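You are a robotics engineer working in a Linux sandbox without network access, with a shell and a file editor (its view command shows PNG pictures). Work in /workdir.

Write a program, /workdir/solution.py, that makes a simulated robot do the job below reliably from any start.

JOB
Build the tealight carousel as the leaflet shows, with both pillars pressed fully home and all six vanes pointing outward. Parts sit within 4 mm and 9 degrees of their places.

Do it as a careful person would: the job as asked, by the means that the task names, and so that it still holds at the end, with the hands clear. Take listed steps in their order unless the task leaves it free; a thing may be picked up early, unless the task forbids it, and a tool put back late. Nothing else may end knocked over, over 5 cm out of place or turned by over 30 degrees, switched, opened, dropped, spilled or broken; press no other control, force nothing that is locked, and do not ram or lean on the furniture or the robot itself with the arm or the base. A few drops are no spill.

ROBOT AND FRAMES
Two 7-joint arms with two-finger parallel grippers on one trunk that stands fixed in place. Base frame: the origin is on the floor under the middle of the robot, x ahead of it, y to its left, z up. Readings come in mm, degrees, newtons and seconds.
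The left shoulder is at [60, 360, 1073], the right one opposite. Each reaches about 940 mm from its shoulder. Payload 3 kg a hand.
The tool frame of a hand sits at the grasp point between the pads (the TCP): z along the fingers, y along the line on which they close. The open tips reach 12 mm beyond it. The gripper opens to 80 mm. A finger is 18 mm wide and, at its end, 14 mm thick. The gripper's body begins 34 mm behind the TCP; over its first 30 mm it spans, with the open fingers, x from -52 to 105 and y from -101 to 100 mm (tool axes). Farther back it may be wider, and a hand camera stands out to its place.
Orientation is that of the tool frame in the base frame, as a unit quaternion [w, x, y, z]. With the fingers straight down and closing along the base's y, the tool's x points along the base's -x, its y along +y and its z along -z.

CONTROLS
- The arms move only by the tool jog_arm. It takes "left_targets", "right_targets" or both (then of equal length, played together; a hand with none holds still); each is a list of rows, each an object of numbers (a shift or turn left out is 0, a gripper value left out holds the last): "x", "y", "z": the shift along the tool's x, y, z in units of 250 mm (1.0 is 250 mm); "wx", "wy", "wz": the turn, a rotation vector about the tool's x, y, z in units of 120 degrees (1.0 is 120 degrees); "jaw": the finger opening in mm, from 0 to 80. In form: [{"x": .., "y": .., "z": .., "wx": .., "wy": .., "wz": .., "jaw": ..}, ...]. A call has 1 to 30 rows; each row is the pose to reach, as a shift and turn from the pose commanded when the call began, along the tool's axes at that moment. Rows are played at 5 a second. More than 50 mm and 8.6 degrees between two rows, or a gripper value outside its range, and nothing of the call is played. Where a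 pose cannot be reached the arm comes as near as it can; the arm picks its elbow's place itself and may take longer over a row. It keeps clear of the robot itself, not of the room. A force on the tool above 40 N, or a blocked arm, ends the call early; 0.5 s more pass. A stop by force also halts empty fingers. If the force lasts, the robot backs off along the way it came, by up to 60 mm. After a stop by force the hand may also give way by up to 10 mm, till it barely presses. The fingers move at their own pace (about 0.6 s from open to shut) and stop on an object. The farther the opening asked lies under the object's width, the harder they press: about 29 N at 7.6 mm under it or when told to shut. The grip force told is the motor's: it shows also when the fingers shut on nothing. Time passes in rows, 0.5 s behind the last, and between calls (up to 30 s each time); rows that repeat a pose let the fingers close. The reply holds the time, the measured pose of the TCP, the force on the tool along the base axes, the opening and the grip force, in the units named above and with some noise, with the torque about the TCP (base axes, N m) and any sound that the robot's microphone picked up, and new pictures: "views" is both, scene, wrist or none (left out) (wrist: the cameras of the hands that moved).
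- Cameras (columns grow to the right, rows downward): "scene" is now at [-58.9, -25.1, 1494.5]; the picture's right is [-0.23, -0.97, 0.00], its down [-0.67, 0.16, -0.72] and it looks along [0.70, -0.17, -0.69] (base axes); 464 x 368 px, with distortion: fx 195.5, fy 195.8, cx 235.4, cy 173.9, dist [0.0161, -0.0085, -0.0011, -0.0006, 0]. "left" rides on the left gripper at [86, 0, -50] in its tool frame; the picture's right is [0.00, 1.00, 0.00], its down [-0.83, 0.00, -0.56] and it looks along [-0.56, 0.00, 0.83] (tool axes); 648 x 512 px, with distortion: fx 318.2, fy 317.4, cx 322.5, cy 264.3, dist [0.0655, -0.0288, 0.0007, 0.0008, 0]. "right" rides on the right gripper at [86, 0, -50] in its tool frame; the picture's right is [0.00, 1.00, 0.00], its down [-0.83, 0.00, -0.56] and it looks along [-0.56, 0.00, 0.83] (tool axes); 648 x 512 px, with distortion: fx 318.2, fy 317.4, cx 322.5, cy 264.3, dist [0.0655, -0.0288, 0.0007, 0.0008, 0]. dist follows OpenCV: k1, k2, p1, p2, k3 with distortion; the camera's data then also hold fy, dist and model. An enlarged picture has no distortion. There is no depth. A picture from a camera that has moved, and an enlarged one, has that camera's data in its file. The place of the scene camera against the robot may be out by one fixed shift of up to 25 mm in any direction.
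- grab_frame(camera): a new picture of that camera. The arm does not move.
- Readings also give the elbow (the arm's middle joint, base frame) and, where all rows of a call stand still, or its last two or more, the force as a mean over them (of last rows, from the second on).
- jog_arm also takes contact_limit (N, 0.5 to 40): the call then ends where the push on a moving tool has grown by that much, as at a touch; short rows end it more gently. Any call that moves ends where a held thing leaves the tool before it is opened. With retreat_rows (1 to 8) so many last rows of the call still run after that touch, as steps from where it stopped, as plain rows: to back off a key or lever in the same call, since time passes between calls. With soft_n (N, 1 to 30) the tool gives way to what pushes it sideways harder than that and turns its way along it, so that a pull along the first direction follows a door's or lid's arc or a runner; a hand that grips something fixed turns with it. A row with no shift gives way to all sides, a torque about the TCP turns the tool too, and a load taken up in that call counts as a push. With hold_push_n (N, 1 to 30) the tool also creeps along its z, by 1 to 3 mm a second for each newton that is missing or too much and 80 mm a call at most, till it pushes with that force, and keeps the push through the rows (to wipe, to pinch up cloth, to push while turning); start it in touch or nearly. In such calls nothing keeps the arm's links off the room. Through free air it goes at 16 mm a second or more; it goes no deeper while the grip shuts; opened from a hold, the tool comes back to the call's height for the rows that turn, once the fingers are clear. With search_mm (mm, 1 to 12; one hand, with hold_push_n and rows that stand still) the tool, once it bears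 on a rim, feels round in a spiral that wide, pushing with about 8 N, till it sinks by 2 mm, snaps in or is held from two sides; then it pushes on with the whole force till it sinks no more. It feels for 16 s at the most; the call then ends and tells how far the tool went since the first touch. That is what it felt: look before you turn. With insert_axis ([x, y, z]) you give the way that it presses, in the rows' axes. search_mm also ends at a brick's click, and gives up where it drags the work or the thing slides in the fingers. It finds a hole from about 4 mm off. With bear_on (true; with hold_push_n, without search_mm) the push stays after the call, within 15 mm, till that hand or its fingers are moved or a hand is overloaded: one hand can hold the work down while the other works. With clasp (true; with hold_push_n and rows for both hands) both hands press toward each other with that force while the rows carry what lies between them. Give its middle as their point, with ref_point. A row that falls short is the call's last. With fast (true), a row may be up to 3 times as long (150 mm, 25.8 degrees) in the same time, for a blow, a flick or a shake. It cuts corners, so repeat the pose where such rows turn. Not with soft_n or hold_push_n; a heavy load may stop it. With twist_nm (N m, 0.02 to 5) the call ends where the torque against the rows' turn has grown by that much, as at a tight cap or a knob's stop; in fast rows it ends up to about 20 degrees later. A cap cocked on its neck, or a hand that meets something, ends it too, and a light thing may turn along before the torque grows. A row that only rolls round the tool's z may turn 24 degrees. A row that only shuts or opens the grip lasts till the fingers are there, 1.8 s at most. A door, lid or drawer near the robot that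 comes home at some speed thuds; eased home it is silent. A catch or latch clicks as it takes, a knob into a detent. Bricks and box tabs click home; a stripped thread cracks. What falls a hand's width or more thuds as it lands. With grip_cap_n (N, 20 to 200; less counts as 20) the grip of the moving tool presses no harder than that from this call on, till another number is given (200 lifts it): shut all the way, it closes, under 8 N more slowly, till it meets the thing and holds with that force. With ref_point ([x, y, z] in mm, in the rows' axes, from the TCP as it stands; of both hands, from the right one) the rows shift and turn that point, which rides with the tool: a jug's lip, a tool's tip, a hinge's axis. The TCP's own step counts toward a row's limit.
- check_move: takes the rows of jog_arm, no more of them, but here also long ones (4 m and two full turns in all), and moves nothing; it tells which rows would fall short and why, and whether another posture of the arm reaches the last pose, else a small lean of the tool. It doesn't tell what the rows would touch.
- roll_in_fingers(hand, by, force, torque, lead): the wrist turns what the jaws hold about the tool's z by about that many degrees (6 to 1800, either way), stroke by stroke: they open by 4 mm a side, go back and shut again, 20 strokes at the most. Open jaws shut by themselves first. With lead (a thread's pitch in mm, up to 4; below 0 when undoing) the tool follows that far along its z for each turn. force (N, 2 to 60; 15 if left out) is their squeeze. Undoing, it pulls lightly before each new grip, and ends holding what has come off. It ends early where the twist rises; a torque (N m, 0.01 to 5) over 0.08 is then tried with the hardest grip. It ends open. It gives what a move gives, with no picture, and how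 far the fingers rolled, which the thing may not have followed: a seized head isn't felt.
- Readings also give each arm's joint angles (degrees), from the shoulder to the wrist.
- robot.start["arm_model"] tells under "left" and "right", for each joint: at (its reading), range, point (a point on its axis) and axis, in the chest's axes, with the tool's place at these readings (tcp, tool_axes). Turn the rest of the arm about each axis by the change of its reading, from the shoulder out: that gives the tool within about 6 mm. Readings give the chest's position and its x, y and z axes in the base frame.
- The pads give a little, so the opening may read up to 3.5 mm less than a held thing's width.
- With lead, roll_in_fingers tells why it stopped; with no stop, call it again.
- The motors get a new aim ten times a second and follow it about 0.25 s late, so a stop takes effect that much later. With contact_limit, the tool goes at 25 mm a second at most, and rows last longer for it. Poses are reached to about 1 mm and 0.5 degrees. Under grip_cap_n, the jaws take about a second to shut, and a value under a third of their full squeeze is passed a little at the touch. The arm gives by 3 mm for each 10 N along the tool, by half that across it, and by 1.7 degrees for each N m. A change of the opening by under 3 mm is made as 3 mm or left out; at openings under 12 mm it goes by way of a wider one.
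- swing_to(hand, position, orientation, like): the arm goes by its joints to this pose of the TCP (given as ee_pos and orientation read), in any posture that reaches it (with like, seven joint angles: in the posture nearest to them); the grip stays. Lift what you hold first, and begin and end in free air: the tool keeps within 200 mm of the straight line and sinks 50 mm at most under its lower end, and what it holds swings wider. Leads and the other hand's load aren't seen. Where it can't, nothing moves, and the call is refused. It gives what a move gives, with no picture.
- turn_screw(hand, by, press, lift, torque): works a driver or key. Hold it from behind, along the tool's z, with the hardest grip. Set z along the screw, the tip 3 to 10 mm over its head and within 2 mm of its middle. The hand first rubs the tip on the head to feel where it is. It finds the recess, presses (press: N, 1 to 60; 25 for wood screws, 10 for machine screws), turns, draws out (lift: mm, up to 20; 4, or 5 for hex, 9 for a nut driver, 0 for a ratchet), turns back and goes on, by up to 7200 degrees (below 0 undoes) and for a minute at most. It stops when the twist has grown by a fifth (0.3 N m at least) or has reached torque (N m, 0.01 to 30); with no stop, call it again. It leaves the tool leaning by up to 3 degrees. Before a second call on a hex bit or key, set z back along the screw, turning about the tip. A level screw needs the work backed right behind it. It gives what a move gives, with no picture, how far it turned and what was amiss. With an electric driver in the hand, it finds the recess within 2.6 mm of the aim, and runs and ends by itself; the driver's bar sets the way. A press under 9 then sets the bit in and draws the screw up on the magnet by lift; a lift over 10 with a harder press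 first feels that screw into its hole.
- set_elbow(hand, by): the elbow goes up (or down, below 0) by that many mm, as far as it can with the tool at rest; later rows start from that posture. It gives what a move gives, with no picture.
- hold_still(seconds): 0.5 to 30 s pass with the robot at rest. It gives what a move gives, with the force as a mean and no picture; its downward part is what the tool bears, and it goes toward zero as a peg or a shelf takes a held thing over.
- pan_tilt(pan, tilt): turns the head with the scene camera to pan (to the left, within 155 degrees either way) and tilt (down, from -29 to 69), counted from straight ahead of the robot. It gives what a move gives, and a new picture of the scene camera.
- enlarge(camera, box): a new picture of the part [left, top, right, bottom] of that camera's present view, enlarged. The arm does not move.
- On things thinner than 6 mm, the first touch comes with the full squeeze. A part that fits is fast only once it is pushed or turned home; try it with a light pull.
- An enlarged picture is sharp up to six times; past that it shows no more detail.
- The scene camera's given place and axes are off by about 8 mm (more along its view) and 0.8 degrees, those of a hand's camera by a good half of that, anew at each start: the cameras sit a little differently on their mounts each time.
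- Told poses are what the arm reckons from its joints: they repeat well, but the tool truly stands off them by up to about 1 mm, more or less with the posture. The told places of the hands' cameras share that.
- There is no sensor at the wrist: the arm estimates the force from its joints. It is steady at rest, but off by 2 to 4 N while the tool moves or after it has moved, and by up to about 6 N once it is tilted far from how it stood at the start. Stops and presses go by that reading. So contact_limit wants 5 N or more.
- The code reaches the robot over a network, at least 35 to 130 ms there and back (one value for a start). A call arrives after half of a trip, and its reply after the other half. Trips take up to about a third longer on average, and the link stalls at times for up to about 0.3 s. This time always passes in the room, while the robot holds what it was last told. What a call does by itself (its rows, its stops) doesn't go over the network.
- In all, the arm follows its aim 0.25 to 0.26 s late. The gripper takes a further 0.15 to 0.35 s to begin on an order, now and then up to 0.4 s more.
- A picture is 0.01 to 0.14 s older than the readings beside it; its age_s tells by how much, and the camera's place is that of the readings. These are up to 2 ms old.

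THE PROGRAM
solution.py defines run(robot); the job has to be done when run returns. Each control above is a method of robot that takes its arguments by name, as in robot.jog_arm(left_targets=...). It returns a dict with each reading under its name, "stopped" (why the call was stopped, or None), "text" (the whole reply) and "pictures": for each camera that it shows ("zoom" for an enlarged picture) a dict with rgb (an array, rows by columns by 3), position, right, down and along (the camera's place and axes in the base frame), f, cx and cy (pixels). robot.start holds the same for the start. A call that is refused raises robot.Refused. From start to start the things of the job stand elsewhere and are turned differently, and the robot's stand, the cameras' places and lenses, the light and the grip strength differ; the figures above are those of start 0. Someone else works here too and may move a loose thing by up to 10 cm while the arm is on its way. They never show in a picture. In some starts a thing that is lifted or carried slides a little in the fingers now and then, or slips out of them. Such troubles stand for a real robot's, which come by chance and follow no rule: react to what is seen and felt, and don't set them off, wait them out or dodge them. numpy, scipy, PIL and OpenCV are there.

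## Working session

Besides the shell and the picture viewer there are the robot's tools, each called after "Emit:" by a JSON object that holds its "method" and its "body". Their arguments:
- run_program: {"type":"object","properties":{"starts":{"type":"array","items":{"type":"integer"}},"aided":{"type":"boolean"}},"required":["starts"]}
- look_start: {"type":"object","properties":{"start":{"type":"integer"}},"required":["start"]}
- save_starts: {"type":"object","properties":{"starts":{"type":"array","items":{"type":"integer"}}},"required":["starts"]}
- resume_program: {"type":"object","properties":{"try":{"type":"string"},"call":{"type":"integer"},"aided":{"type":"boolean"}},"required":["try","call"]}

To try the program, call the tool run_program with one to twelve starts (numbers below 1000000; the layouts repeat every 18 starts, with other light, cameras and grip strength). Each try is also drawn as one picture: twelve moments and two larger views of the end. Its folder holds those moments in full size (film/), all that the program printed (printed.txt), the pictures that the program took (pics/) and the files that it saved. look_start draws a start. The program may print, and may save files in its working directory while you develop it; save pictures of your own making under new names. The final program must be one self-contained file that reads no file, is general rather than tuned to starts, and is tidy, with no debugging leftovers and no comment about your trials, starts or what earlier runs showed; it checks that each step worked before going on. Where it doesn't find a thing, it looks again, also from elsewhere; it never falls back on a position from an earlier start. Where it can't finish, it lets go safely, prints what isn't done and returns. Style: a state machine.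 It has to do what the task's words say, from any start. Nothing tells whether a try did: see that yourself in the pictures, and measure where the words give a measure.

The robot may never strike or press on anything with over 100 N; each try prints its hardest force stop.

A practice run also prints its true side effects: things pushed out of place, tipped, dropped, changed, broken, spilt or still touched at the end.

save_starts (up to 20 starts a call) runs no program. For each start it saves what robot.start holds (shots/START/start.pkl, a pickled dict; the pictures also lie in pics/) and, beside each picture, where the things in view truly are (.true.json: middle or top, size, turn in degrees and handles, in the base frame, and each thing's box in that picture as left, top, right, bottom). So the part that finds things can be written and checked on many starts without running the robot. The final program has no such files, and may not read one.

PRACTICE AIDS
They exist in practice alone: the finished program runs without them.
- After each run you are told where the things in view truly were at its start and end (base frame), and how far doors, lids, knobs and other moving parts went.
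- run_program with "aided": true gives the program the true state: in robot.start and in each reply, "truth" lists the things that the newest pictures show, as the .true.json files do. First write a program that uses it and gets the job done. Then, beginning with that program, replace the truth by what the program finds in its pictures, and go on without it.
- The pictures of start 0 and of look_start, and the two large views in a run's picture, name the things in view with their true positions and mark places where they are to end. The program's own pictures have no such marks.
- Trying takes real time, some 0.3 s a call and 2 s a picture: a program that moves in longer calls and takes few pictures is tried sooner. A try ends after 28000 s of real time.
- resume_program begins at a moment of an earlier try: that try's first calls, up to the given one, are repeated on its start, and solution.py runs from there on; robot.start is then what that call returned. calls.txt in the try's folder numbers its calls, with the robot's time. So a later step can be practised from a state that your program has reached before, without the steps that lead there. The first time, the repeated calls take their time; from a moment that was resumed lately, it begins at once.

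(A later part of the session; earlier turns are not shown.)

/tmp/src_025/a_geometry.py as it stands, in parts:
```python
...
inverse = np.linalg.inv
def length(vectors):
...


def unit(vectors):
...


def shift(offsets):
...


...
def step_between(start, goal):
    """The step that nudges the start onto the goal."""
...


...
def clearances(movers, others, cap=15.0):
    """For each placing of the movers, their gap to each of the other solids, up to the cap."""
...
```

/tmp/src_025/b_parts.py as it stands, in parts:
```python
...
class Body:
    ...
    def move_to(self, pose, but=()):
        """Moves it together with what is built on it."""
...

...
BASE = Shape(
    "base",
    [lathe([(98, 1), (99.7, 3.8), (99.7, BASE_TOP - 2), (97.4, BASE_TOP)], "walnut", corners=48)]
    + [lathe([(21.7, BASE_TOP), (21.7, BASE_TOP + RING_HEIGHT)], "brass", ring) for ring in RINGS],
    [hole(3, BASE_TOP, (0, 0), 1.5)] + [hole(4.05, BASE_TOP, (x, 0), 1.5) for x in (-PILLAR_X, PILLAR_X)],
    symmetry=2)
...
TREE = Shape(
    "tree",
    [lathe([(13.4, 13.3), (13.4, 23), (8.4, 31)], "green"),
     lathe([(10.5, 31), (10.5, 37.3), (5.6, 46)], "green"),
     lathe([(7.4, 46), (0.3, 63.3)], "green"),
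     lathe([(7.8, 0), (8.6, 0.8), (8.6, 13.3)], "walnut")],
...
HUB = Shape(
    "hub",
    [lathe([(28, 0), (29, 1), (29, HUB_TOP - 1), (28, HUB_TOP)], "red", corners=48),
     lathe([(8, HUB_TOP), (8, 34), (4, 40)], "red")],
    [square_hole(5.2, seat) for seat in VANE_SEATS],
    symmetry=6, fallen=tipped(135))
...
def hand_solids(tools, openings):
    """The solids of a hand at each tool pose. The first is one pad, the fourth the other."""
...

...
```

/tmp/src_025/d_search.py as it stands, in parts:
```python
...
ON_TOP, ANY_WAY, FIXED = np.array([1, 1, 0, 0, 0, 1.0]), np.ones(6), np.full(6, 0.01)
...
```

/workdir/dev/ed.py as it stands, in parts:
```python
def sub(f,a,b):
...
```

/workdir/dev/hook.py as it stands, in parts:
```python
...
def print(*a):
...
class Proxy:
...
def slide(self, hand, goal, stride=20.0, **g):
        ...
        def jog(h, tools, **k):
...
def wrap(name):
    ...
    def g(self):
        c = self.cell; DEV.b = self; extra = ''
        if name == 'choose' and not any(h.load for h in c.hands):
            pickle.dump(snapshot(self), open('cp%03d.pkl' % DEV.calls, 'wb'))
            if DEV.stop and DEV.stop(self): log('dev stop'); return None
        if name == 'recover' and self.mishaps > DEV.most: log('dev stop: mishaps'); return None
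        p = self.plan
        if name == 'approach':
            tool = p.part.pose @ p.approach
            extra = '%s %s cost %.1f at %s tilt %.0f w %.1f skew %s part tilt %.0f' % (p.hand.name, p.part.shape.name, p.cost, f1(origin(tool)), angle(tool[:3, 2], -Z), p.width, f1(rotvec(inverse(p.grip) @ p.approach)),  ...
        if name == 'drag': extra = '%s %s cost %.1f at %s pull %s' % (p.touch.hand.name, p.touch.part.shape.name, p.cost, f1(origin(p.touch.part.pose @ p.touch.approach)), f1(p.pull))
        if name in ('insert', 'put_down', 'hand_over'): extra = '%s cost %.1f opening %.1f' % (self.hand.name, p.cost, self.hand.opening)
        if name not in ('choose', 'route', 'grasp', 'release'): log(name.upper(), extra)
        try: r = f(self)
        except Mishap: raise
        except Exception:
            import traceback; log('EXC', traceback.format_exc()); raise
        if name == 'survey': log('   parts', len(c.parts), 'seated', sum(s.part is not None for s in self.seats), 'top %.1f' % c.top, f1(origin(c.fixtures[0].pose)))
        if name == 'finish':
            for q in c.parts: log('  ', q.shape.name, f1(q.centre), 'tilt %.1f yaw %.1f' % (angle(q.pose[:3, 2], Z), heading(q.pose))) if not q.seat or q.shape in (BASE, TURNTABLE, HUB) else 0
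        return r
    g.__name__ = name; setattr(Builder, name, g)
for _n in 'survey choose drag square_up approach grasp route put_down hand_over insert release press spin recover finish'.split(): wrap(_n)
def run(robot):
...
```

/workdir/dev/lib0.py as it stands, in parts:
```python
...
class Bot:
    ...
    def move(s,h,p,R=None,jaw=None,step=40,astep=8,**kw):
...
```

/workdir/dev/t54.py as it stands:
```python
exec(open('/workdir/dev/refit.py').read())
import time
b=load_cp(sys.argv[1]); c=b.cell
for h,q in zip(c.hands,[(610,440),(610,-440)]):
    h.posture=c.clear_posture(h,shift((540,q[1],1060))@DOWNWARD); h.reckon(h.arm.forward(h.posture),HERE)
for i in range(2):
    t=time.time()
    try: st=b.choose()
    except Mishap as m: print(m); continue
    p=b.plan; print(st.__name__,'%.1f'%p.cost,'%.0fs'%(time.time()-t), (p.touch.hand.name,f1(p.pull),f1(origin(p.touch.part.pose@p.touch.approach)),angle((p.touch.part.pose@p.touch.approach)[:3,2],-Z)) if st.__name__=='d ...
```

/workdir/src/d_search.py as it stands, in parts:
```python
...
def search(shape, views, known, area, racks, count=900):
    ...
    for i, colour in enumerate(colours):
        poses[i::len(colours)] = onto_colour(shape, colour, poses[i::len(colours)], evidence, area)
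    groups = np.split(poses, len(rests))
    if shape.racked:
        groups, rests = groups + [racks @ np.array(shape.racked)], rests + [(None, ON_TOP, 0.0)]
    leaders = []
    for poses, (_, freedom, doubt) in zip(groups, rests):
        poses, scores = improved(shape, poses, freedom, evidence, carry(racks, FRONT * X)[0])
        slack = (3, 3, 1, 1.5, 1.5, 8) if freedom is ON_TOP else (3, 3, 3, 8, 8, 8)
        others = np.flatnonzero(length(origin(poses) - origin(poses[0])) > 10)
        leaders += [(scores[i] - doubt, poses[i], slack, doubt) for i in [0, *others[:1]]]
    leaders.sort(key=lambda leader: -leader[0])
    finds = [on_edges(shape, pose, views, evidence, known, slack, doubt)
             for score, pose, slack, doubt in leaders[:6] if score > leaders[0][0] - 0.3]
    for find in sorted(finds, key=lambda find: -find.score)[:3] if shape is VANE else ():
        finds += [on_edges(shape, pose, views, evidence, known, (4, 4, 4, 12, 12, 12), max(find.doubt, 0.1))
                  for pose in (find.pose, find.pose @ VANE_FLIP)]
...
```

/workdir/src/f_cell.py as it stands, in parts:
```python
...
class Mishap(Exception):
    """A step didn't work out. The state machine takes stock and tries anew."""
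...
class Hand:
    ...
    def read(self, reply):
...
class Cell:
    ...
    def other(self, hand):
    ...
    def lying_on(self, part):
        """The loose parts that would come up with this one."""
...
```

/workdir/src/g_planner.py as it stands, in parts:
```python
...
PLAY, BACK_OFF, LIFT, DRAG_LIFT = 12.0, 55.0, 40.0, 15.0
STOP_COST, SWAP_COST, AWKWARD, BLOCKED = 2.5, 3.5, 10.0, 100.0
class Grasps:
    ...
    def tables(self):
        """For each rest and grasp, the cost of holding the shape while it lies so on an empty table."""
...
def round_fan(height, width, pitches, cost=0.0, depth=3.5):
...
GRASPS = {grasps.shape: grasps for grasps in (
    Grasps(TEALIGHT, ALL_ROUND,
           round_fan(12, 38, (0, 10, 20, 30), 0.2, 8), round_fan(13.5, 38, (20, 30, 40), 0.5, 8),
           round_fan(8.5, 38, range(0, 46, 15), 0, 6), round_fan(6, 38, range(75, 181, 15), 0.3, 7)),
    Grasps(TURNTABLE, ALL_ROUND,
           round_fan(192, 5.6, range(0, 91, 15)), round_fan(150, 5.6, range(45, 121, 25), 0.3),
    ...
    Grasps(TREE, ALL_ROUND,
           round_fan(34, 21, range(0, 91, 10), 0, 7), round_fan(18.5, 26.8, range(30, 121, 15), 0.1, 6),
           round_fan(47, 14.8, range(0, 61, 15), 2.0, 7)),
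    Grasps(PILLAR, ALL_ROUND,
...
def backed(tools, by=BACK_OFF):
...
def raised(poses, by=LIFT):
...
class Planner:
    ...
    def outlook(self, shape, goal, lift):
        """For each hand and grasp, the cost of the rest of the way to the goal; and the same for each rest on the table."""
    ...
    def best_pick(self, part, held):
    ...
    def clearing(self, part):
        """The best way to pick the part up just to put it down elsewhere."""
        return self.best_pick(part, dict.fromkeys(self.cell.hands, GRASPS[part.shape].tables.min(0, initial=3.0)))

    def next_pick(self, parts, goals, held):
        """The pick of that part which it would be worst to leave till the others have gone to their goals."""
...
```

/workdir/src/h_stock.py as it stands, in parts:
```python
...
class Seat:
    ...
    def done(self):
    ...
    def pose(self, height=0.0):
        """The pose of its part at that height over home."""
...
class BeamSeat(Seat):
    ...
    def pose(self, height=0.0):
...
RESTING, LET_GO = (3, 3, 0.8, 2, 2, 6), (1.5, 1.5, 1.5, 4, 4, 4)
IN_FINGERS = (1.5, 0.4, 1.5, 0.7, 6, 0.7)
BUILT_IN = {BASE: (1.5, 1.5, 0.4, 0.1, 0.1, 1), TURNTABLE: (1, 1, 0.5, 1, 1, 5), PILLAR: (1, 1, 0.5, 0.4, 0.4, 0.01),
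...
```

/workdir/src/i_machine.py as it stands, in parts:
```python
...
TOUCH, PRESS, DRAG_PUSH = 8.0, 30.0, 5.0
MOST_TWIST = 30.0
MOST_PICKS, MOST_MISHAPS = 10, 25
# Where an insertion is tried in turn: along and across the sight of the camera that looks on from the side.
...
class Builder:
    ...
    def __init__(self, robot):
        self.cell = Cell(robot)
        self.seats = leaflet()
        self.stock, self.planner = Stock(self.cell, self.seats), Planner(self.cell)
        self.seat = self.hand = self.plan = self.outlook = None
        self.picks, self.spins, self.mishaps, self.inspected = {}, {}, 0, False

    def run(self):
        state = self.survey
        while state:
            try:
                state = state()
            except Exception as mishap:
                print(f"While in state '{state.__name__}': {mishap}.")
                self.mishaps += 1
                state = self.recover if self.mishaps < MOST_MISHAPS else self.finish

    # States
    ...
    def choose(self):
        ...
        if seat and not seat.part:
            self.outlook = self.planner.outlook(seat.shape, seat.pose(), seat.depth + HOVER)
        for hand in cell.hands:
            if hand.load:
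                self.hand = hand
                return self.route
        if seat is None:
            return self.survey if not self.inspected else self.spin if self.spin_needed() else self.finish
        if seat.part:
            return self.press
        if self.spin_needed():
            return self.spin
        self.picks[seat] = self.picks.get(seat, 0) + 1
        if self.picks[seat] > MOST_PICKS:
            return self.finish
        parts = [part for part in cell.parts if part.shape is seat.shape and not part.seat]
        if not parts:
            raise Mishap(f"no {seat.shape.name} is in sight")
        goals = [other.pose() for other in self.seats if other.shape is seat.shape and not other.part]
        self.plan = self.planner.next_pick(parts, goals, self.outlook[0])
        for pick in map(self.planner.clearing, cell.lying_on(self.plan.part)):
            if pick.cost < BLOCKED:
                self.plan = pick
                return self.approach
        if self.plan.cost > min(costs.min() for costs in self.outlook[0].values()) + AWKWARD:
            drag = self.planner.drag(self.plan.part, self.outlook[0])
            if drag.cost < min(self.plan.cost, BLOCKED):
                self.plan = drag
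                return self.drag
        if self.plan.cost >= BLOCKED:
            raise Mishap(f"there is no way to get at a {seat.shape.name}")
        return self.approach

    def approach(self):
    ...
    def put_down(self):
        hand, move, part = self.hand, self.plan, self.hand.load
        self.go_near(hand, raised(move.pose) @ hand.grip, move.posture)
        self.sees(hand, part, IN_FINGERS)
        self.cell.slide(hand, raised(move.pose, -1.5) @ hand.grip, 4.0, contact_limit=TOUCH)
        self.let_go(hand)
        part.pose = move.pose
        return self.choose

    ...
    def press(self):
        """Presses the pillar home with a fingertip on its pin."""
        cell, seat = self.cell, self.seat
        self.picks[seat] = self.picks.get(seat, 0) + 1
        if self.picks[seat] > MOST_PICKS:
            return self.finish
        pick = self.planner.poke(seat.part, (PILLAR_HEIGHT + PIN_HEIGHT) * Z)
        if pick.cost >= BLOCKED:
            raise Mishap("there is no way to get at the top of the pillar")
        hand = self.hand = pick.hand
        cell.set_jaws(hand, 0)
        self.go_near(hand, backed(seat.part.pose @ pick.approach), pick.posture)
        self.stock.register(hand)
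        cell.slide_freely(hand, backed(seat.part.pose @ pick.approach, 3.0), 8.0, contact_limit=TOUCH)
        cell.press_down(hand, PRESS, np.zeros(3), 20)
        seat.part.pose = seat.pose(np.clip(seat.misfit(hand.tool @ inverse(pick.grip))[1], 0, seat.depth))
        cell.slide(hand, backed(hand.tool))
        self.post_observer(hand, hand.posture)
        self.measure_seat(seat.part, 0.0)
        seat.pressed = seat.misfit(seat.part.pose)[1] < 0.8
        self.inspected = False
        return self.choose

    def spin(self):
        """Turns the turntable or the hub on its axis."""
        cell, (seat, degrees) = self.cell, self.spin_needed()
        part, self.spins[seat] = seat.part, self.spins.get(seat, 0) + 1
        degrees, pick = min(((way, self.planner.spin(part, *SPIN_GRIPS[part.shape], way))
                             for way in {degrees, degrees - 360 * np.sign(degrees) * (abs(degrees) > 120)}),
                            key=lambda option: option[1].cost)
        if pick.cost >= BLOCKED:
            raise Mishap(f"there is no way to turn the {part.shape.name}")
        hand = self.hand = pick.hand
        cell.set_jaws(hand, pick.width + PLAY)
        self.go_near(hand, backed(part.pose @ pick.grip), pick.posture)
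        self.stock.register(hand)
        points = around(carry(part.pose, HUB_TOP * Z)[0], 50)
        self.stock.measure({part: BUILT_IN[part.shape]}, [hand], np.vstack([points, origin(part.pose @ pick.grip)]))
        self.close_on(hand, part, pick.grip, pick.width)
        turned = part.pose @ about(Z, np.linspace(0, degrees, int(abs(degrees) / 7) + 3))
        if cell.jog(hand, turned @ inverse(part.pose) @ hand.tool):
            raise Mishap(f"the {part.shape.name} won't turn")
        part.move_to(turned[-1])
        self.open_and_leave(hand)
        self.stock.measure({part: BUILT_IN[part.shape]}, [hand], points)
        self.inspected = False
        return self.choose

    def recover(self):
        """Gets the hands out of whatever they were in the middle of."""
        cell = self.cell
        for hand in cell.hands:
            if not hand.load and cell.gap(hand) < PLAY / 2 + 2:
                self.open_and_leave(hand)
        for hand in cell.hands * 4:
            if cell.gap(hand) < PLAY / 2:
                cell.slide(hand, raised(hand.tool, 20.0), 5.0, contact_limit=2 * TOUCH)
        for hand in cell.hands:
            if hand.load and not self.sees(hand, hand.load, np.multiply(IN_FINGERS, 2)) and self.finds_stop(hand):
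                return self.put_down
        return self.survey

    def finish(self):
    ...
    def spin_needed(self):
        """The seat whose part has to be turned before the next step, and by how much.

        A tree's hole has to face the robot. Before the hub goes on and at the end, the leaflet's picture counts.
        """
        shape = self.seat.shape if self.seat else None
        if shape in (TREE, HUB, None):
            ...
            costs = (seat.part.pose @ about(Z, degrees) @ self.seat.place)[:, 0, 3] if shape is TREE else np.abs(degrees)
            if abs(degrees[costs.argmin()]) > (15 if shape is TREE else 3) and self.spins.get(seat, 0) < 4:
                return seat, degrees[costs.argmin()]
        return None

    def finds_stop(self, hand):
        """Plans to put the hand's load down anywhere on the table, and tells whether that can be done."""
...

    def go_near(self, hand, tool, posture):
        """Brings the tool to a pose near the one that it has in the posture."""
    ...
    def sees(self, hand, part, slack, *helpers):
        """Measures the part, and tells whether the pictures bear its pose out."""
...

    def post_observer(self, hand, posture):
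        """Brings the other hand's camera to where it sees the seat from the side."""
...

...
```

View /workdir/dev/mont.png

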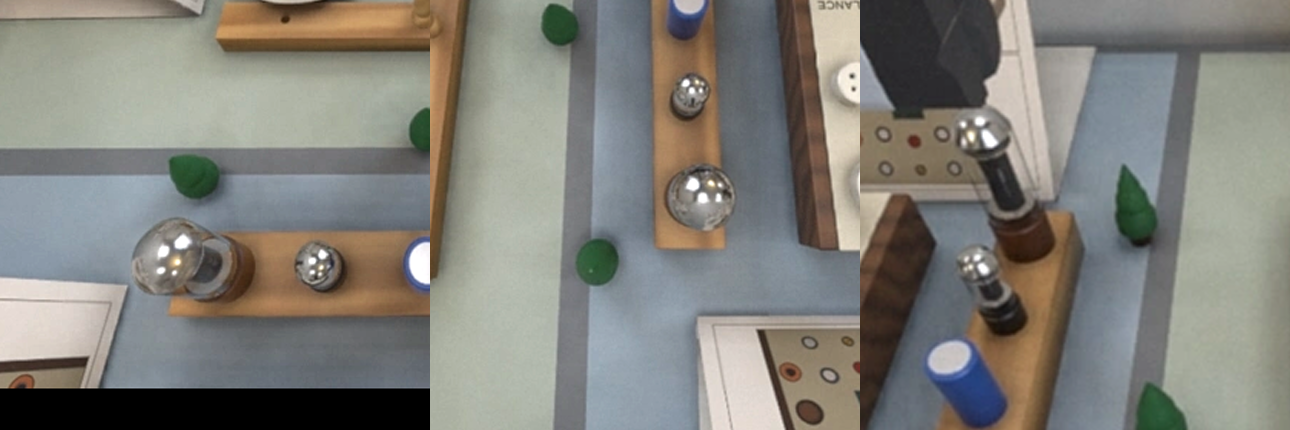

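```bash
cd /workdir && cp -r src /tmp/src_026 && cat > /tmp/e2.py <<'E'
exec(open('/workdir/dev/ed.py').read())
sub('g','''round_fan(18.5, 26.8, range(30, 121, 15), 0.1, 6),
           round_fan(47, 14.8, range(0, 61, 15), 2.0, 7)),''','''round_fan(18.5, 26.8, range(30, 121, 15), 0.1, 6)),''')
sub('g','''        return self.best_pick(part, dict.fromkeys(self.cell.hands, GRASPS[part.shape].tables.min(0, initial=3.0)))
''','''        tables = GRASPS[part.shape].tables
        return self.best_pick(part, dict.fromkeys(self.cell.hands, tables.min(0, initial=3.0 if len(tables) else BLOCKED)))

    def in_the_way(self, part, held):
        """The loose parts without which this one could be picked up."""
        cell, now = self.cell, self.cell.parts
        cell.parts = [body for body in now if body is part or body.seat]
        pick, cell.parts = self.best_pick(part, held), now
        if pick.cost >= BLOCKED:
            return []
        hands = hand_solids(backed(part.pose @ pick.approach, np.array([0, 18, BACK_OFF])), pick.opening + PLAY)
        return [body for body in now if body is not part and not body.seat and clearances(hands, body.solids).min() < 2]
''')
sub('i','''        self.picks[seat] = self.picks.get(seat, 0) + 1
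        if self.picks[seat] > MOST_PICKS:
            return self.finish
        parts = [part for part in cell.parts if part.shape is seat.shape and not part.seat]
        if not parts:
            raise Mishap(f"no {seat.shape.name} is in sight")
        goals = [other.pose() for other in self.seats if other.shape is seat.shape and not other.part]
        self.plan = self.planner.next_pick(parts, goals, self.outlook[0])
        for pick in map(self.planner.clearing, cell.lying_on(self.plan.part)):
            if pick.cost < BLOCKED:
                self.plan = pick
                return self.approach
        if self.plan.cost > min(costs.min() for costs in self.outlook[0].values()) + AWKWARD:
            drag = self.planner.drag(self.plan.part, self.outlook[0])
            if drag.cost < min(self.plan.cost, BLOCKED):
                self.plan = drag
                return self.drag
        if self.plan.cost >= BLOCKED:
            raise Mishap(f"there is no way to get at a {seat.shape.name}")
        return self.approach
''','''        return self.single_out

    def single_out(self):
        """Settles on a part for the seat, and on what has to be done first so that it can be picked up."""
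        cell, planner, shape, held = self.cell, self.planner, self.seat.shape, self.outlook[0]
        parts = [part for part in cell.parts if part.shape is shape and not part.seat]
        if not parts:
            raise Mishap(f"no {shape.name} is in sight")
        pick = planner.next_pick(parts, [seat.pose() for seat in self.seats if seat.shape is shape and not seat.part], held)
        if self.finds_clearing(cell.lying_on(pick.part)):
            return self.approach
        if pick.cost > min(costs.min() for costs in held.values()) + AWKWARD:
            self.plan = planner.drag(pick.part, held)
            if self.plan.cost < min(pick.cost, BLOCKED):
                return self.drag
        self.plan = pick
        if pick.cost >= BLOCKED and not self.finds_clearing(planner.in_the_way(pick.part, held)):
            raise Mishap(f"there is no way to get at a {shape.name}")
        return self.approach
''')
sub('i','''        if seat.part:
            return self.press
        if self.spin_needed():
            return self.spin
        return self.single_out
''','''        if self.spin_needed():
            return self.spin
        self.tries[seat] += 1
        return self.finish if self.tries[seat] > MOST_TRIES else self.press if seat.part else self.single_out
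''')
sub('i','''        self.picks[seat] = self.picks.get(seat, 0) + 1
        if self.picks[seat] > MOST_PICKS:
            return self.finish
        pick = self.planner.poke''','''        pick = self.planner.poke''')
sub('i','''MOST_PICKS, MOST_MISHAPS = 10, 25''','''MOST_ASIDE = 2.3
MOST_TRIES, MOST_SPINS, MOST_MISHAPS, MOST_STEPS = 14, 5, 25, 600''')
sub('i','''        self.picks, self.spins, self.mishaps, self.inspected = {}, {}, 0, False

    def run(self):
        state = self.survey
        while state:
            try:
                state = state()
            except Exception as mishap:
                print(f"While in state '{state.__name__}': {mishap}.")
                self.mishaps += 1
                state = self.recover if self.mishaps < MOST_MISHAPS else self.finish
''','''        self.tries, self.spins, self.mishaps, self.inspected = Counter(), Counter(), 0, False

    def run(self):
        state, steps = self.survey, 0
        while state:
            steps += 1
            try:
                state = state() if steps < MOST_STEPS and self.mishaps < MOST_MISHAPS else self.finish()
            except Exception as mishap:
                print(f"While in state '{state.__name__}': {mishap}.")
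                self.mishaps += 1
                state = self.recover
''')
sub('i','''    def finds_stop(self, hand):''','''    def finds_clearing(self, parts):
        """Plans to take one of the parts out of the way, and tells whether that can be done."""
        for pick in map(self.planner.clearing, parts):
            if pick.cost < BLOCKED:
                self.plan = pick
                return True
        return False

    def finds_stop(self, hand):''')
sub('i','''        hand, move, part = self.hand, self.plan, self.hand.load
        self.go_near(hand, raised(move.pose) @ hand.grip, move.posture)
        self.sees(hand, part, IN_FINGERS)
''','''        hand, move, part, grip = self.hand, self.plan, self.hand.load, self.hand.grip
        self.go_near(hand, raised(move.pose) @ grip, move.posture)
        if self.sees_load(hand) and length(step_between(grip, hand.grip)) > 12:
            return self.choose
''')
sub('i','''            if hand.load and not self.sees(hand, hand.load, np.multiply(IN_FINGERS, 2)) and self.finds_stop(hand):''','''            if hand.load and not self.sees_load(hand) and self.finds_stop(hand):''')
sub('i','''    def post_observer(self, hand, posture):''','''    def sees_load(self, hand):
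        return any(self.sees(hand, hand.load, slack) for slack in (IN_FINGERS, ASKEW_IN_FINGERS))

    def post_observer(self, hand, posture):''')
sub('h','''IN_FINGERS = (1.5, 0.4, 1.5, 0.7, 6, 0.7)''','''IN_FINGERS, ASKEW_IN_FINGERS = (1.5, 0.4, 1.5, 0.7, 6, 0.7), (2, 1, 2, 5, 6, 3)''')
sub('d','''        slack = (3, 3, 1, 1.5, 1.5, 8) if freedom is ON_TOP else (3, 3, 3, 8, 8, 8)''','''        tilt = 0.1 if shape is BASE else 1.5
        slack = (3, 3, 1, tilt, tilt, 8) if freedom is ON_TOP else (3, 3, 3, 8, 8, 8)''')
sub('i','''        """Turns the turntable or the hub on its axis."""
        cell, (seat, degrees) = self.cell, self.spin_needed()
        part, self.spins[seat] = seat.part, self.spins.get(seat, 0) + 1
''','''        """Turns the turntable or the hub on its axis, and takes up the play by which the hub leans aside."""
        cell, (seat, degrees) = self.cell, self.spin_needed()
        part, aside = seat.part, self.aside(seat)
        self.spins[seat] += 1
''')
sub('i','''        if cell.jog(hand, turned @ inverse(part.pose) @ hand.tool):
            raise Mishap(f"the {part.shape.name} won't turn")
        part.move_to(turned[-1])
''','''        if cell.jog(hand, turned @ inverse(part.pose) @ hand.tool):
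            raise Mishap(f"the {part.shape.name} won't turn")
        part.move_to(turned[-1])
        if length(aside) > MOST_ASIDE / 2:
            cell.slide(hand, shift(-aside - SPINDLE_PLAY * unit(aside)) @ hand.tool, 1.0, contact_limit=TOUCH)
            part.move_to(shift(-aside) @ part.pose)
''')
sub('i','''            if abs(degrees[costs.argmin()]) > (15 if shape is TREE else 3) and self.spins.get(seat, 0) < 4:
                return seat, degrees[costs.argmin()]
        return None
''','''            amiss = abs(degrees[costs.argmin()]) > (15 if shape is TREE else 3) or length(self.aside(seat)) > MOST_ASIDE
            if amiss and self.spins[seat] < MOST_SPINS:
                return seat, degrees[costs.argmin()]
        return None

    def aside(self, seat):
        """How far the hub, if it is the seat's part, is off the axis of the base."""
        return (seat.part.centre - self.seats[0].part.centre) * (1, 1, 0) * (seat.shape is HUB)
''')
sub('i','''MOST_ASIDE = 2.3''','''MOST_ASIDE, SPINDLE_PLAY = 2.3, 1.2''')
E
python3 /tmp/e2.py; head -22 src/a_geometry.py; sed -i "s/'survey choose drag/'survey choose single_out drag/; s/('choose', 'route', 'grasp', 'release')/('choose', 'single_out', 'route', 'grasp', 'release')/" dev/hook.py; grep -n "choose" dev/dry.py dev/t54.py | cut -c1-200
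```

```text
"""Builds the tealight carousel of the leaflet with a two-armed robot.

Every part has a model made of convex lumps. The models are found in the pictures of the hand cameras by their
colour and then fitted to their edges. A planner picks, for the part as it lies, a grasp that also serves at its
place, with a hand-over or a stop on the table where no single grasp does. Before each insertion both cameras
measure the held part against its seat; the insertion itself is guarded by force, and its result is looked at.

Lengths are in mm, angles in degrees, forces in newtons. Poses are 4 x 4 matrices in the robot's base frame, and most
functions also take stacks of them.
"""
import contextlib
import functools
import itertools
from collections import namedtuple

import cv2
import numpy as np
from scipy import ndimage
from scipy.sparse import csgraph
from scipy.spatial import ConvexHull, cKDTree
from scipy.spatial.transform import Rotation

dev/dry.py:67:for n in 'survey choose drag square_up approach grasp route put_down hand_over insert release press spin recover finish'.split(): wrap(n)
dev/t54.py:8:    try: st=b.choose()
```

```bash
cd /workdir && ls && wc -l src/* && head -30 src/a_geometry.py && cat dev/dry.py && cat build.py
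```

```text
build.py
dev
log.txt
pics
runs
shots
solution.py
src
start0
surv
tab.py
   219 src/a_geometry.py
   241 src/b_parts.py
   218 src/c_vision.py
   193 src/d_search.py
   104 src/e_arm.py
   305 src/f_cell.py
   470 src/g_planner.py
   324 src/h_stock.py
   414 src/i_machine.py
  2488 total
"""Builds the tealight carousel of the leaflet with a two-armed robot.

Every part has a model made of convex lumps. The models are found in the pictures of the hand cameras by their
colour and then fitted to their edges. A planner picks, for the part as it lies, a grasp that also serves at its
place, with a hand-over or a stop on the table where no single grasp does. Before each insertion both cameras
measure the held part against its seat; the insertion itself is guarded by force, and its result is looked at.

Lengths are in mm, angles in degrees, forces in newtons. Poses are 4 x 4 matrices in the robot's base frame, and most
functions also take stacks of them.
"""
import contextlib
import functools
import itertools
from collections import namedtuple

import cv2
import numpy as np
from scipy import ndimage
from scipy.sparse import csgraph
from scipy.spatial import ConvexHull, cKDTree
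from scipy.spatial.transform import Rotation

# ---------------------------------------------------------------------------------------------------------------------
# Geometry
# ---------------------------------------------------------------------------------------------------------------------

X, Y, Z = np.eye(3)
HERE = np.eye(4)
RANDOM = np.random.default_rng(0)
inverse = np.linalg.inv
# the real Builder on stored layouts, with a kinematic stand-in for the robot and perfect sight
import glob,pickle,sys,time,os
for _f in sorted(glob.glob('/workdir/src/*.py')): exec(compile(open(_f).read(),_f,'exec'))
if 'PRE' in os.environ: exec(open(os.environ['PRE']).read())
SH={S.name:S for S in list(KIT)+[RACKS]}; OUT=[]; G={}
MOV=['pad','fing','root']*2+['palm','nub','link7','pilot','cam','stalk','upper','elbow','fore','fore2','wr','wr2']+['load']*9
def desc(tool): return '(%d,%d,%d|%d°)'%(*origin(tool),angle(tool[:3,2],-Z))
class R:
    Refused=KeyError
    def __init__(s,st): s.start=st
def setp(h,q,tool=None):
    h.posture=q; h.reckon(h.arm.forward(q) if tool is None else tool,HERE)
def swing(c,h,stops):
    for q in stops: setp(h,q[-1]); G['legs']+=1
def jog(c,h,tools,**k):
    q=h.posture; qs=[]
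    if 'hold_push_n' in k: tools=shift(-1.5*Z)@tools
    for t in tools:
        q2,ok=h.arm.solve(t[None],q[None],4); q=q2[0]; qs.append(q)
        if length(origin(h.arm.forward(q))-origin(t))>3: OUT.append('!%s:short%.0f %s %s'%(G['state'],length(origin(h.arm.forward(q))-origin(t)),desc(t),q.round())); break
    b=G['b']; p=b.plan; skip=[getattr(p,'part',None),G.get('last')]; o=c.other(h)
    bodies=c.at_rest(*skip); names=[x.shape.name for x in bodies for l in x.shape.lumps]; S=h.solids(np.array(qs),h.opening)
    ot=joined([x.solids for x in bodies]+[o.solids(o.posture,o.opening)]); names+=['other']*30
    g=clearances(S,ot)
    if g.min()<0.5:
        i,j=np.unravel_index(g.argmin(),g.shape); m=clearances(Solids(ot.poses[None,j:j+1],ot.halves[j:j+1],ot.roundings[j:j+1]),Solids(S.poses[i],S.halves,S.roundings))[0].argmin()
        OUT.append('!%s:%s-%s%.1f'%(G['state'],MOV[m],names[j],g.min()))
    setp(h,q,tools[-1])
def set_jaws(c,h,w):
    h.opening=w or G['w']
_np=Planner.next_pick
def np_(*a): p=_np(*a); G['vs']=p.cost; return p
Planner.next_pick=np_
_close=Builder.close_on
def close_on(b,h,part,a,w): G['w']=w; _close(b,h,part,a,w); G['w']=0
Builder.close_on=close_on
def survey(st):
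    c=st.cell
    if not c.fixtures:
        lay=pickle.load(open(f"dev/lay{G['s']}.pkl",'rb')); a=origin(lay[0][1]).copy(); a[0]=795; a[2]=740
        c.fixtures=[Body(S,shift(a)) for S in (RACKS,BENCH,SURROUNDINGS)]; c.top=740; c.parts=[Body(SH[n],p) for n,p in lay[1:]]; st.assign([])
    for name,place,yaw,lean in FIRST_LOOKS[1:]:
        h=getattr(c,name); q=c.clear_posture(h,shift(place)@DOWNWARD)
        if q is not None: c.try_travel(h,q)
Cell.follow=swing; Cell.jog=jog; Cell.set_jaws=set_jaws; Stock.survey=survey; Stock.register=lambda st,h,*p:0; Stock.measure=lambda st,loose,*a,**k:{b:1.0 for b in loose}
def wrap(name):
    f=getattr(Builder,name)
    def g(b):
        G['state']=name; p=b.plan; t=time.time()
        if name=='approach':
            OUT.append('\n  '*int(p.cost>4)+'|%s:%s%.1f'%(p.part.shape.name[:2],p.hand.name[0].upper(),p.cost)+(desc(p.part.pose@p.approach)+'pt%d w%d r%d t%d'%(angle(p.part.pose[:3,2],Z),p.width,*rotvec(inverse(p.grip)@p.approach)[::2]) if p.cost>2.5 else '')); G['last']=p.part
        if name in('put_down','hand_over') or name=='insert' and p.cost>2.5: OUT.append('%s%.1f'%(name[:4],p.cost))
        if name=='drag': OUT.append('(vs %.1f)'%G['vs']); OUT.append('\n  |DRAG %s %s%.1f %s pull %s'%(p.touch.part.shape.name,p.touch.hand.name[0],p.cost,desc(p.touch.part.pose@p.touch.approach),p.pull.round())); G['last']=p.touch.part
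        if name=='spin': OUT.append('spin'); G['last']=b.spin_needed()[0].part
        if name=='press': G['last']=b.seat.part
        if name=='recover' and b.mishaps>2: return None
        if name=='square_up': OUT.append('SQ'); tl=p.part.pose@p.approach; yaw=rotvec(tl@inverse(p.grip)@inverse(p.part.pose))[2]; c=shift(origin(tl))
        try: r=f(b)
        except Mishap: raise
        except Exception:
            import traceback; traceback.print_exc(); raise
        if name=='drag': b.cell.parts.append(p.touch.part); p.touch.part.pose=shift(p.pull)@p.touch.part.pose
        if name=='square_up': b.cell.parts.append(p.part); p.part.pose=c@about(Z,yaw-12*np.sign(yaw))@inverse(c)@p.part.pose
        if time.time()-t>10: OUT.append('[%s %ds]'%(name,time.time()-t))
        return r
    g.__name__=name; setattr(Builder,name,g)
for n in 'survey choose drag square_up approach grasp route put_down hand_over insert release press spin recover finish'.split(): wrap(n)
_print=print
def print(*a,**k): OUT.append('<%s>'%' '.join(map(str,a)))
import re
for s in map(int,sys.argv[1:]):
    OUT.clear(); G.update(s=s,legs=0); T0=time.time(); b=G['b']=Builder(R(pickle.load(open(f'shots/{s}/start.pkl','rb')))); b.run()
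    _print(s,'%ds legs%d'%(time.time()-T0,G['legs']),re.sub(r'\|\w\w:R[012]\.\d (?=\||\n|<)','',' '.join(OUT)),flush=True)
"""build.py [final] [cp=path] [stop=expr] [extra.py]"""
import glob,sys,base64
t='\n\n'.join(open(f).read() for f in sorted(glob.glob('/workdir/src/*.py')))
if 'final' not in sys.argv:
    t+='\n\n'+open('/workdir/dev/hook.py').read()
    for a in sys.argv[1:]:
        if a.startswith('cp='): t+='\nDEV.resume=%r\n'%base64.b64encode(open(a[3:],'rb').read())
        elif a.startswith('stop='): t+='\nDEV.stop=lambda b: %s\n'%a[5:]
        elif a.startswith('most='): t+='\nDEV.most=%s\n'%a[5:]
        else: t+='\n'+open(a).read()
open('/workdir/solution.py','w').write(t); compile(t,'solution.py','exec')
print(t.count('\n'),'lines')
```

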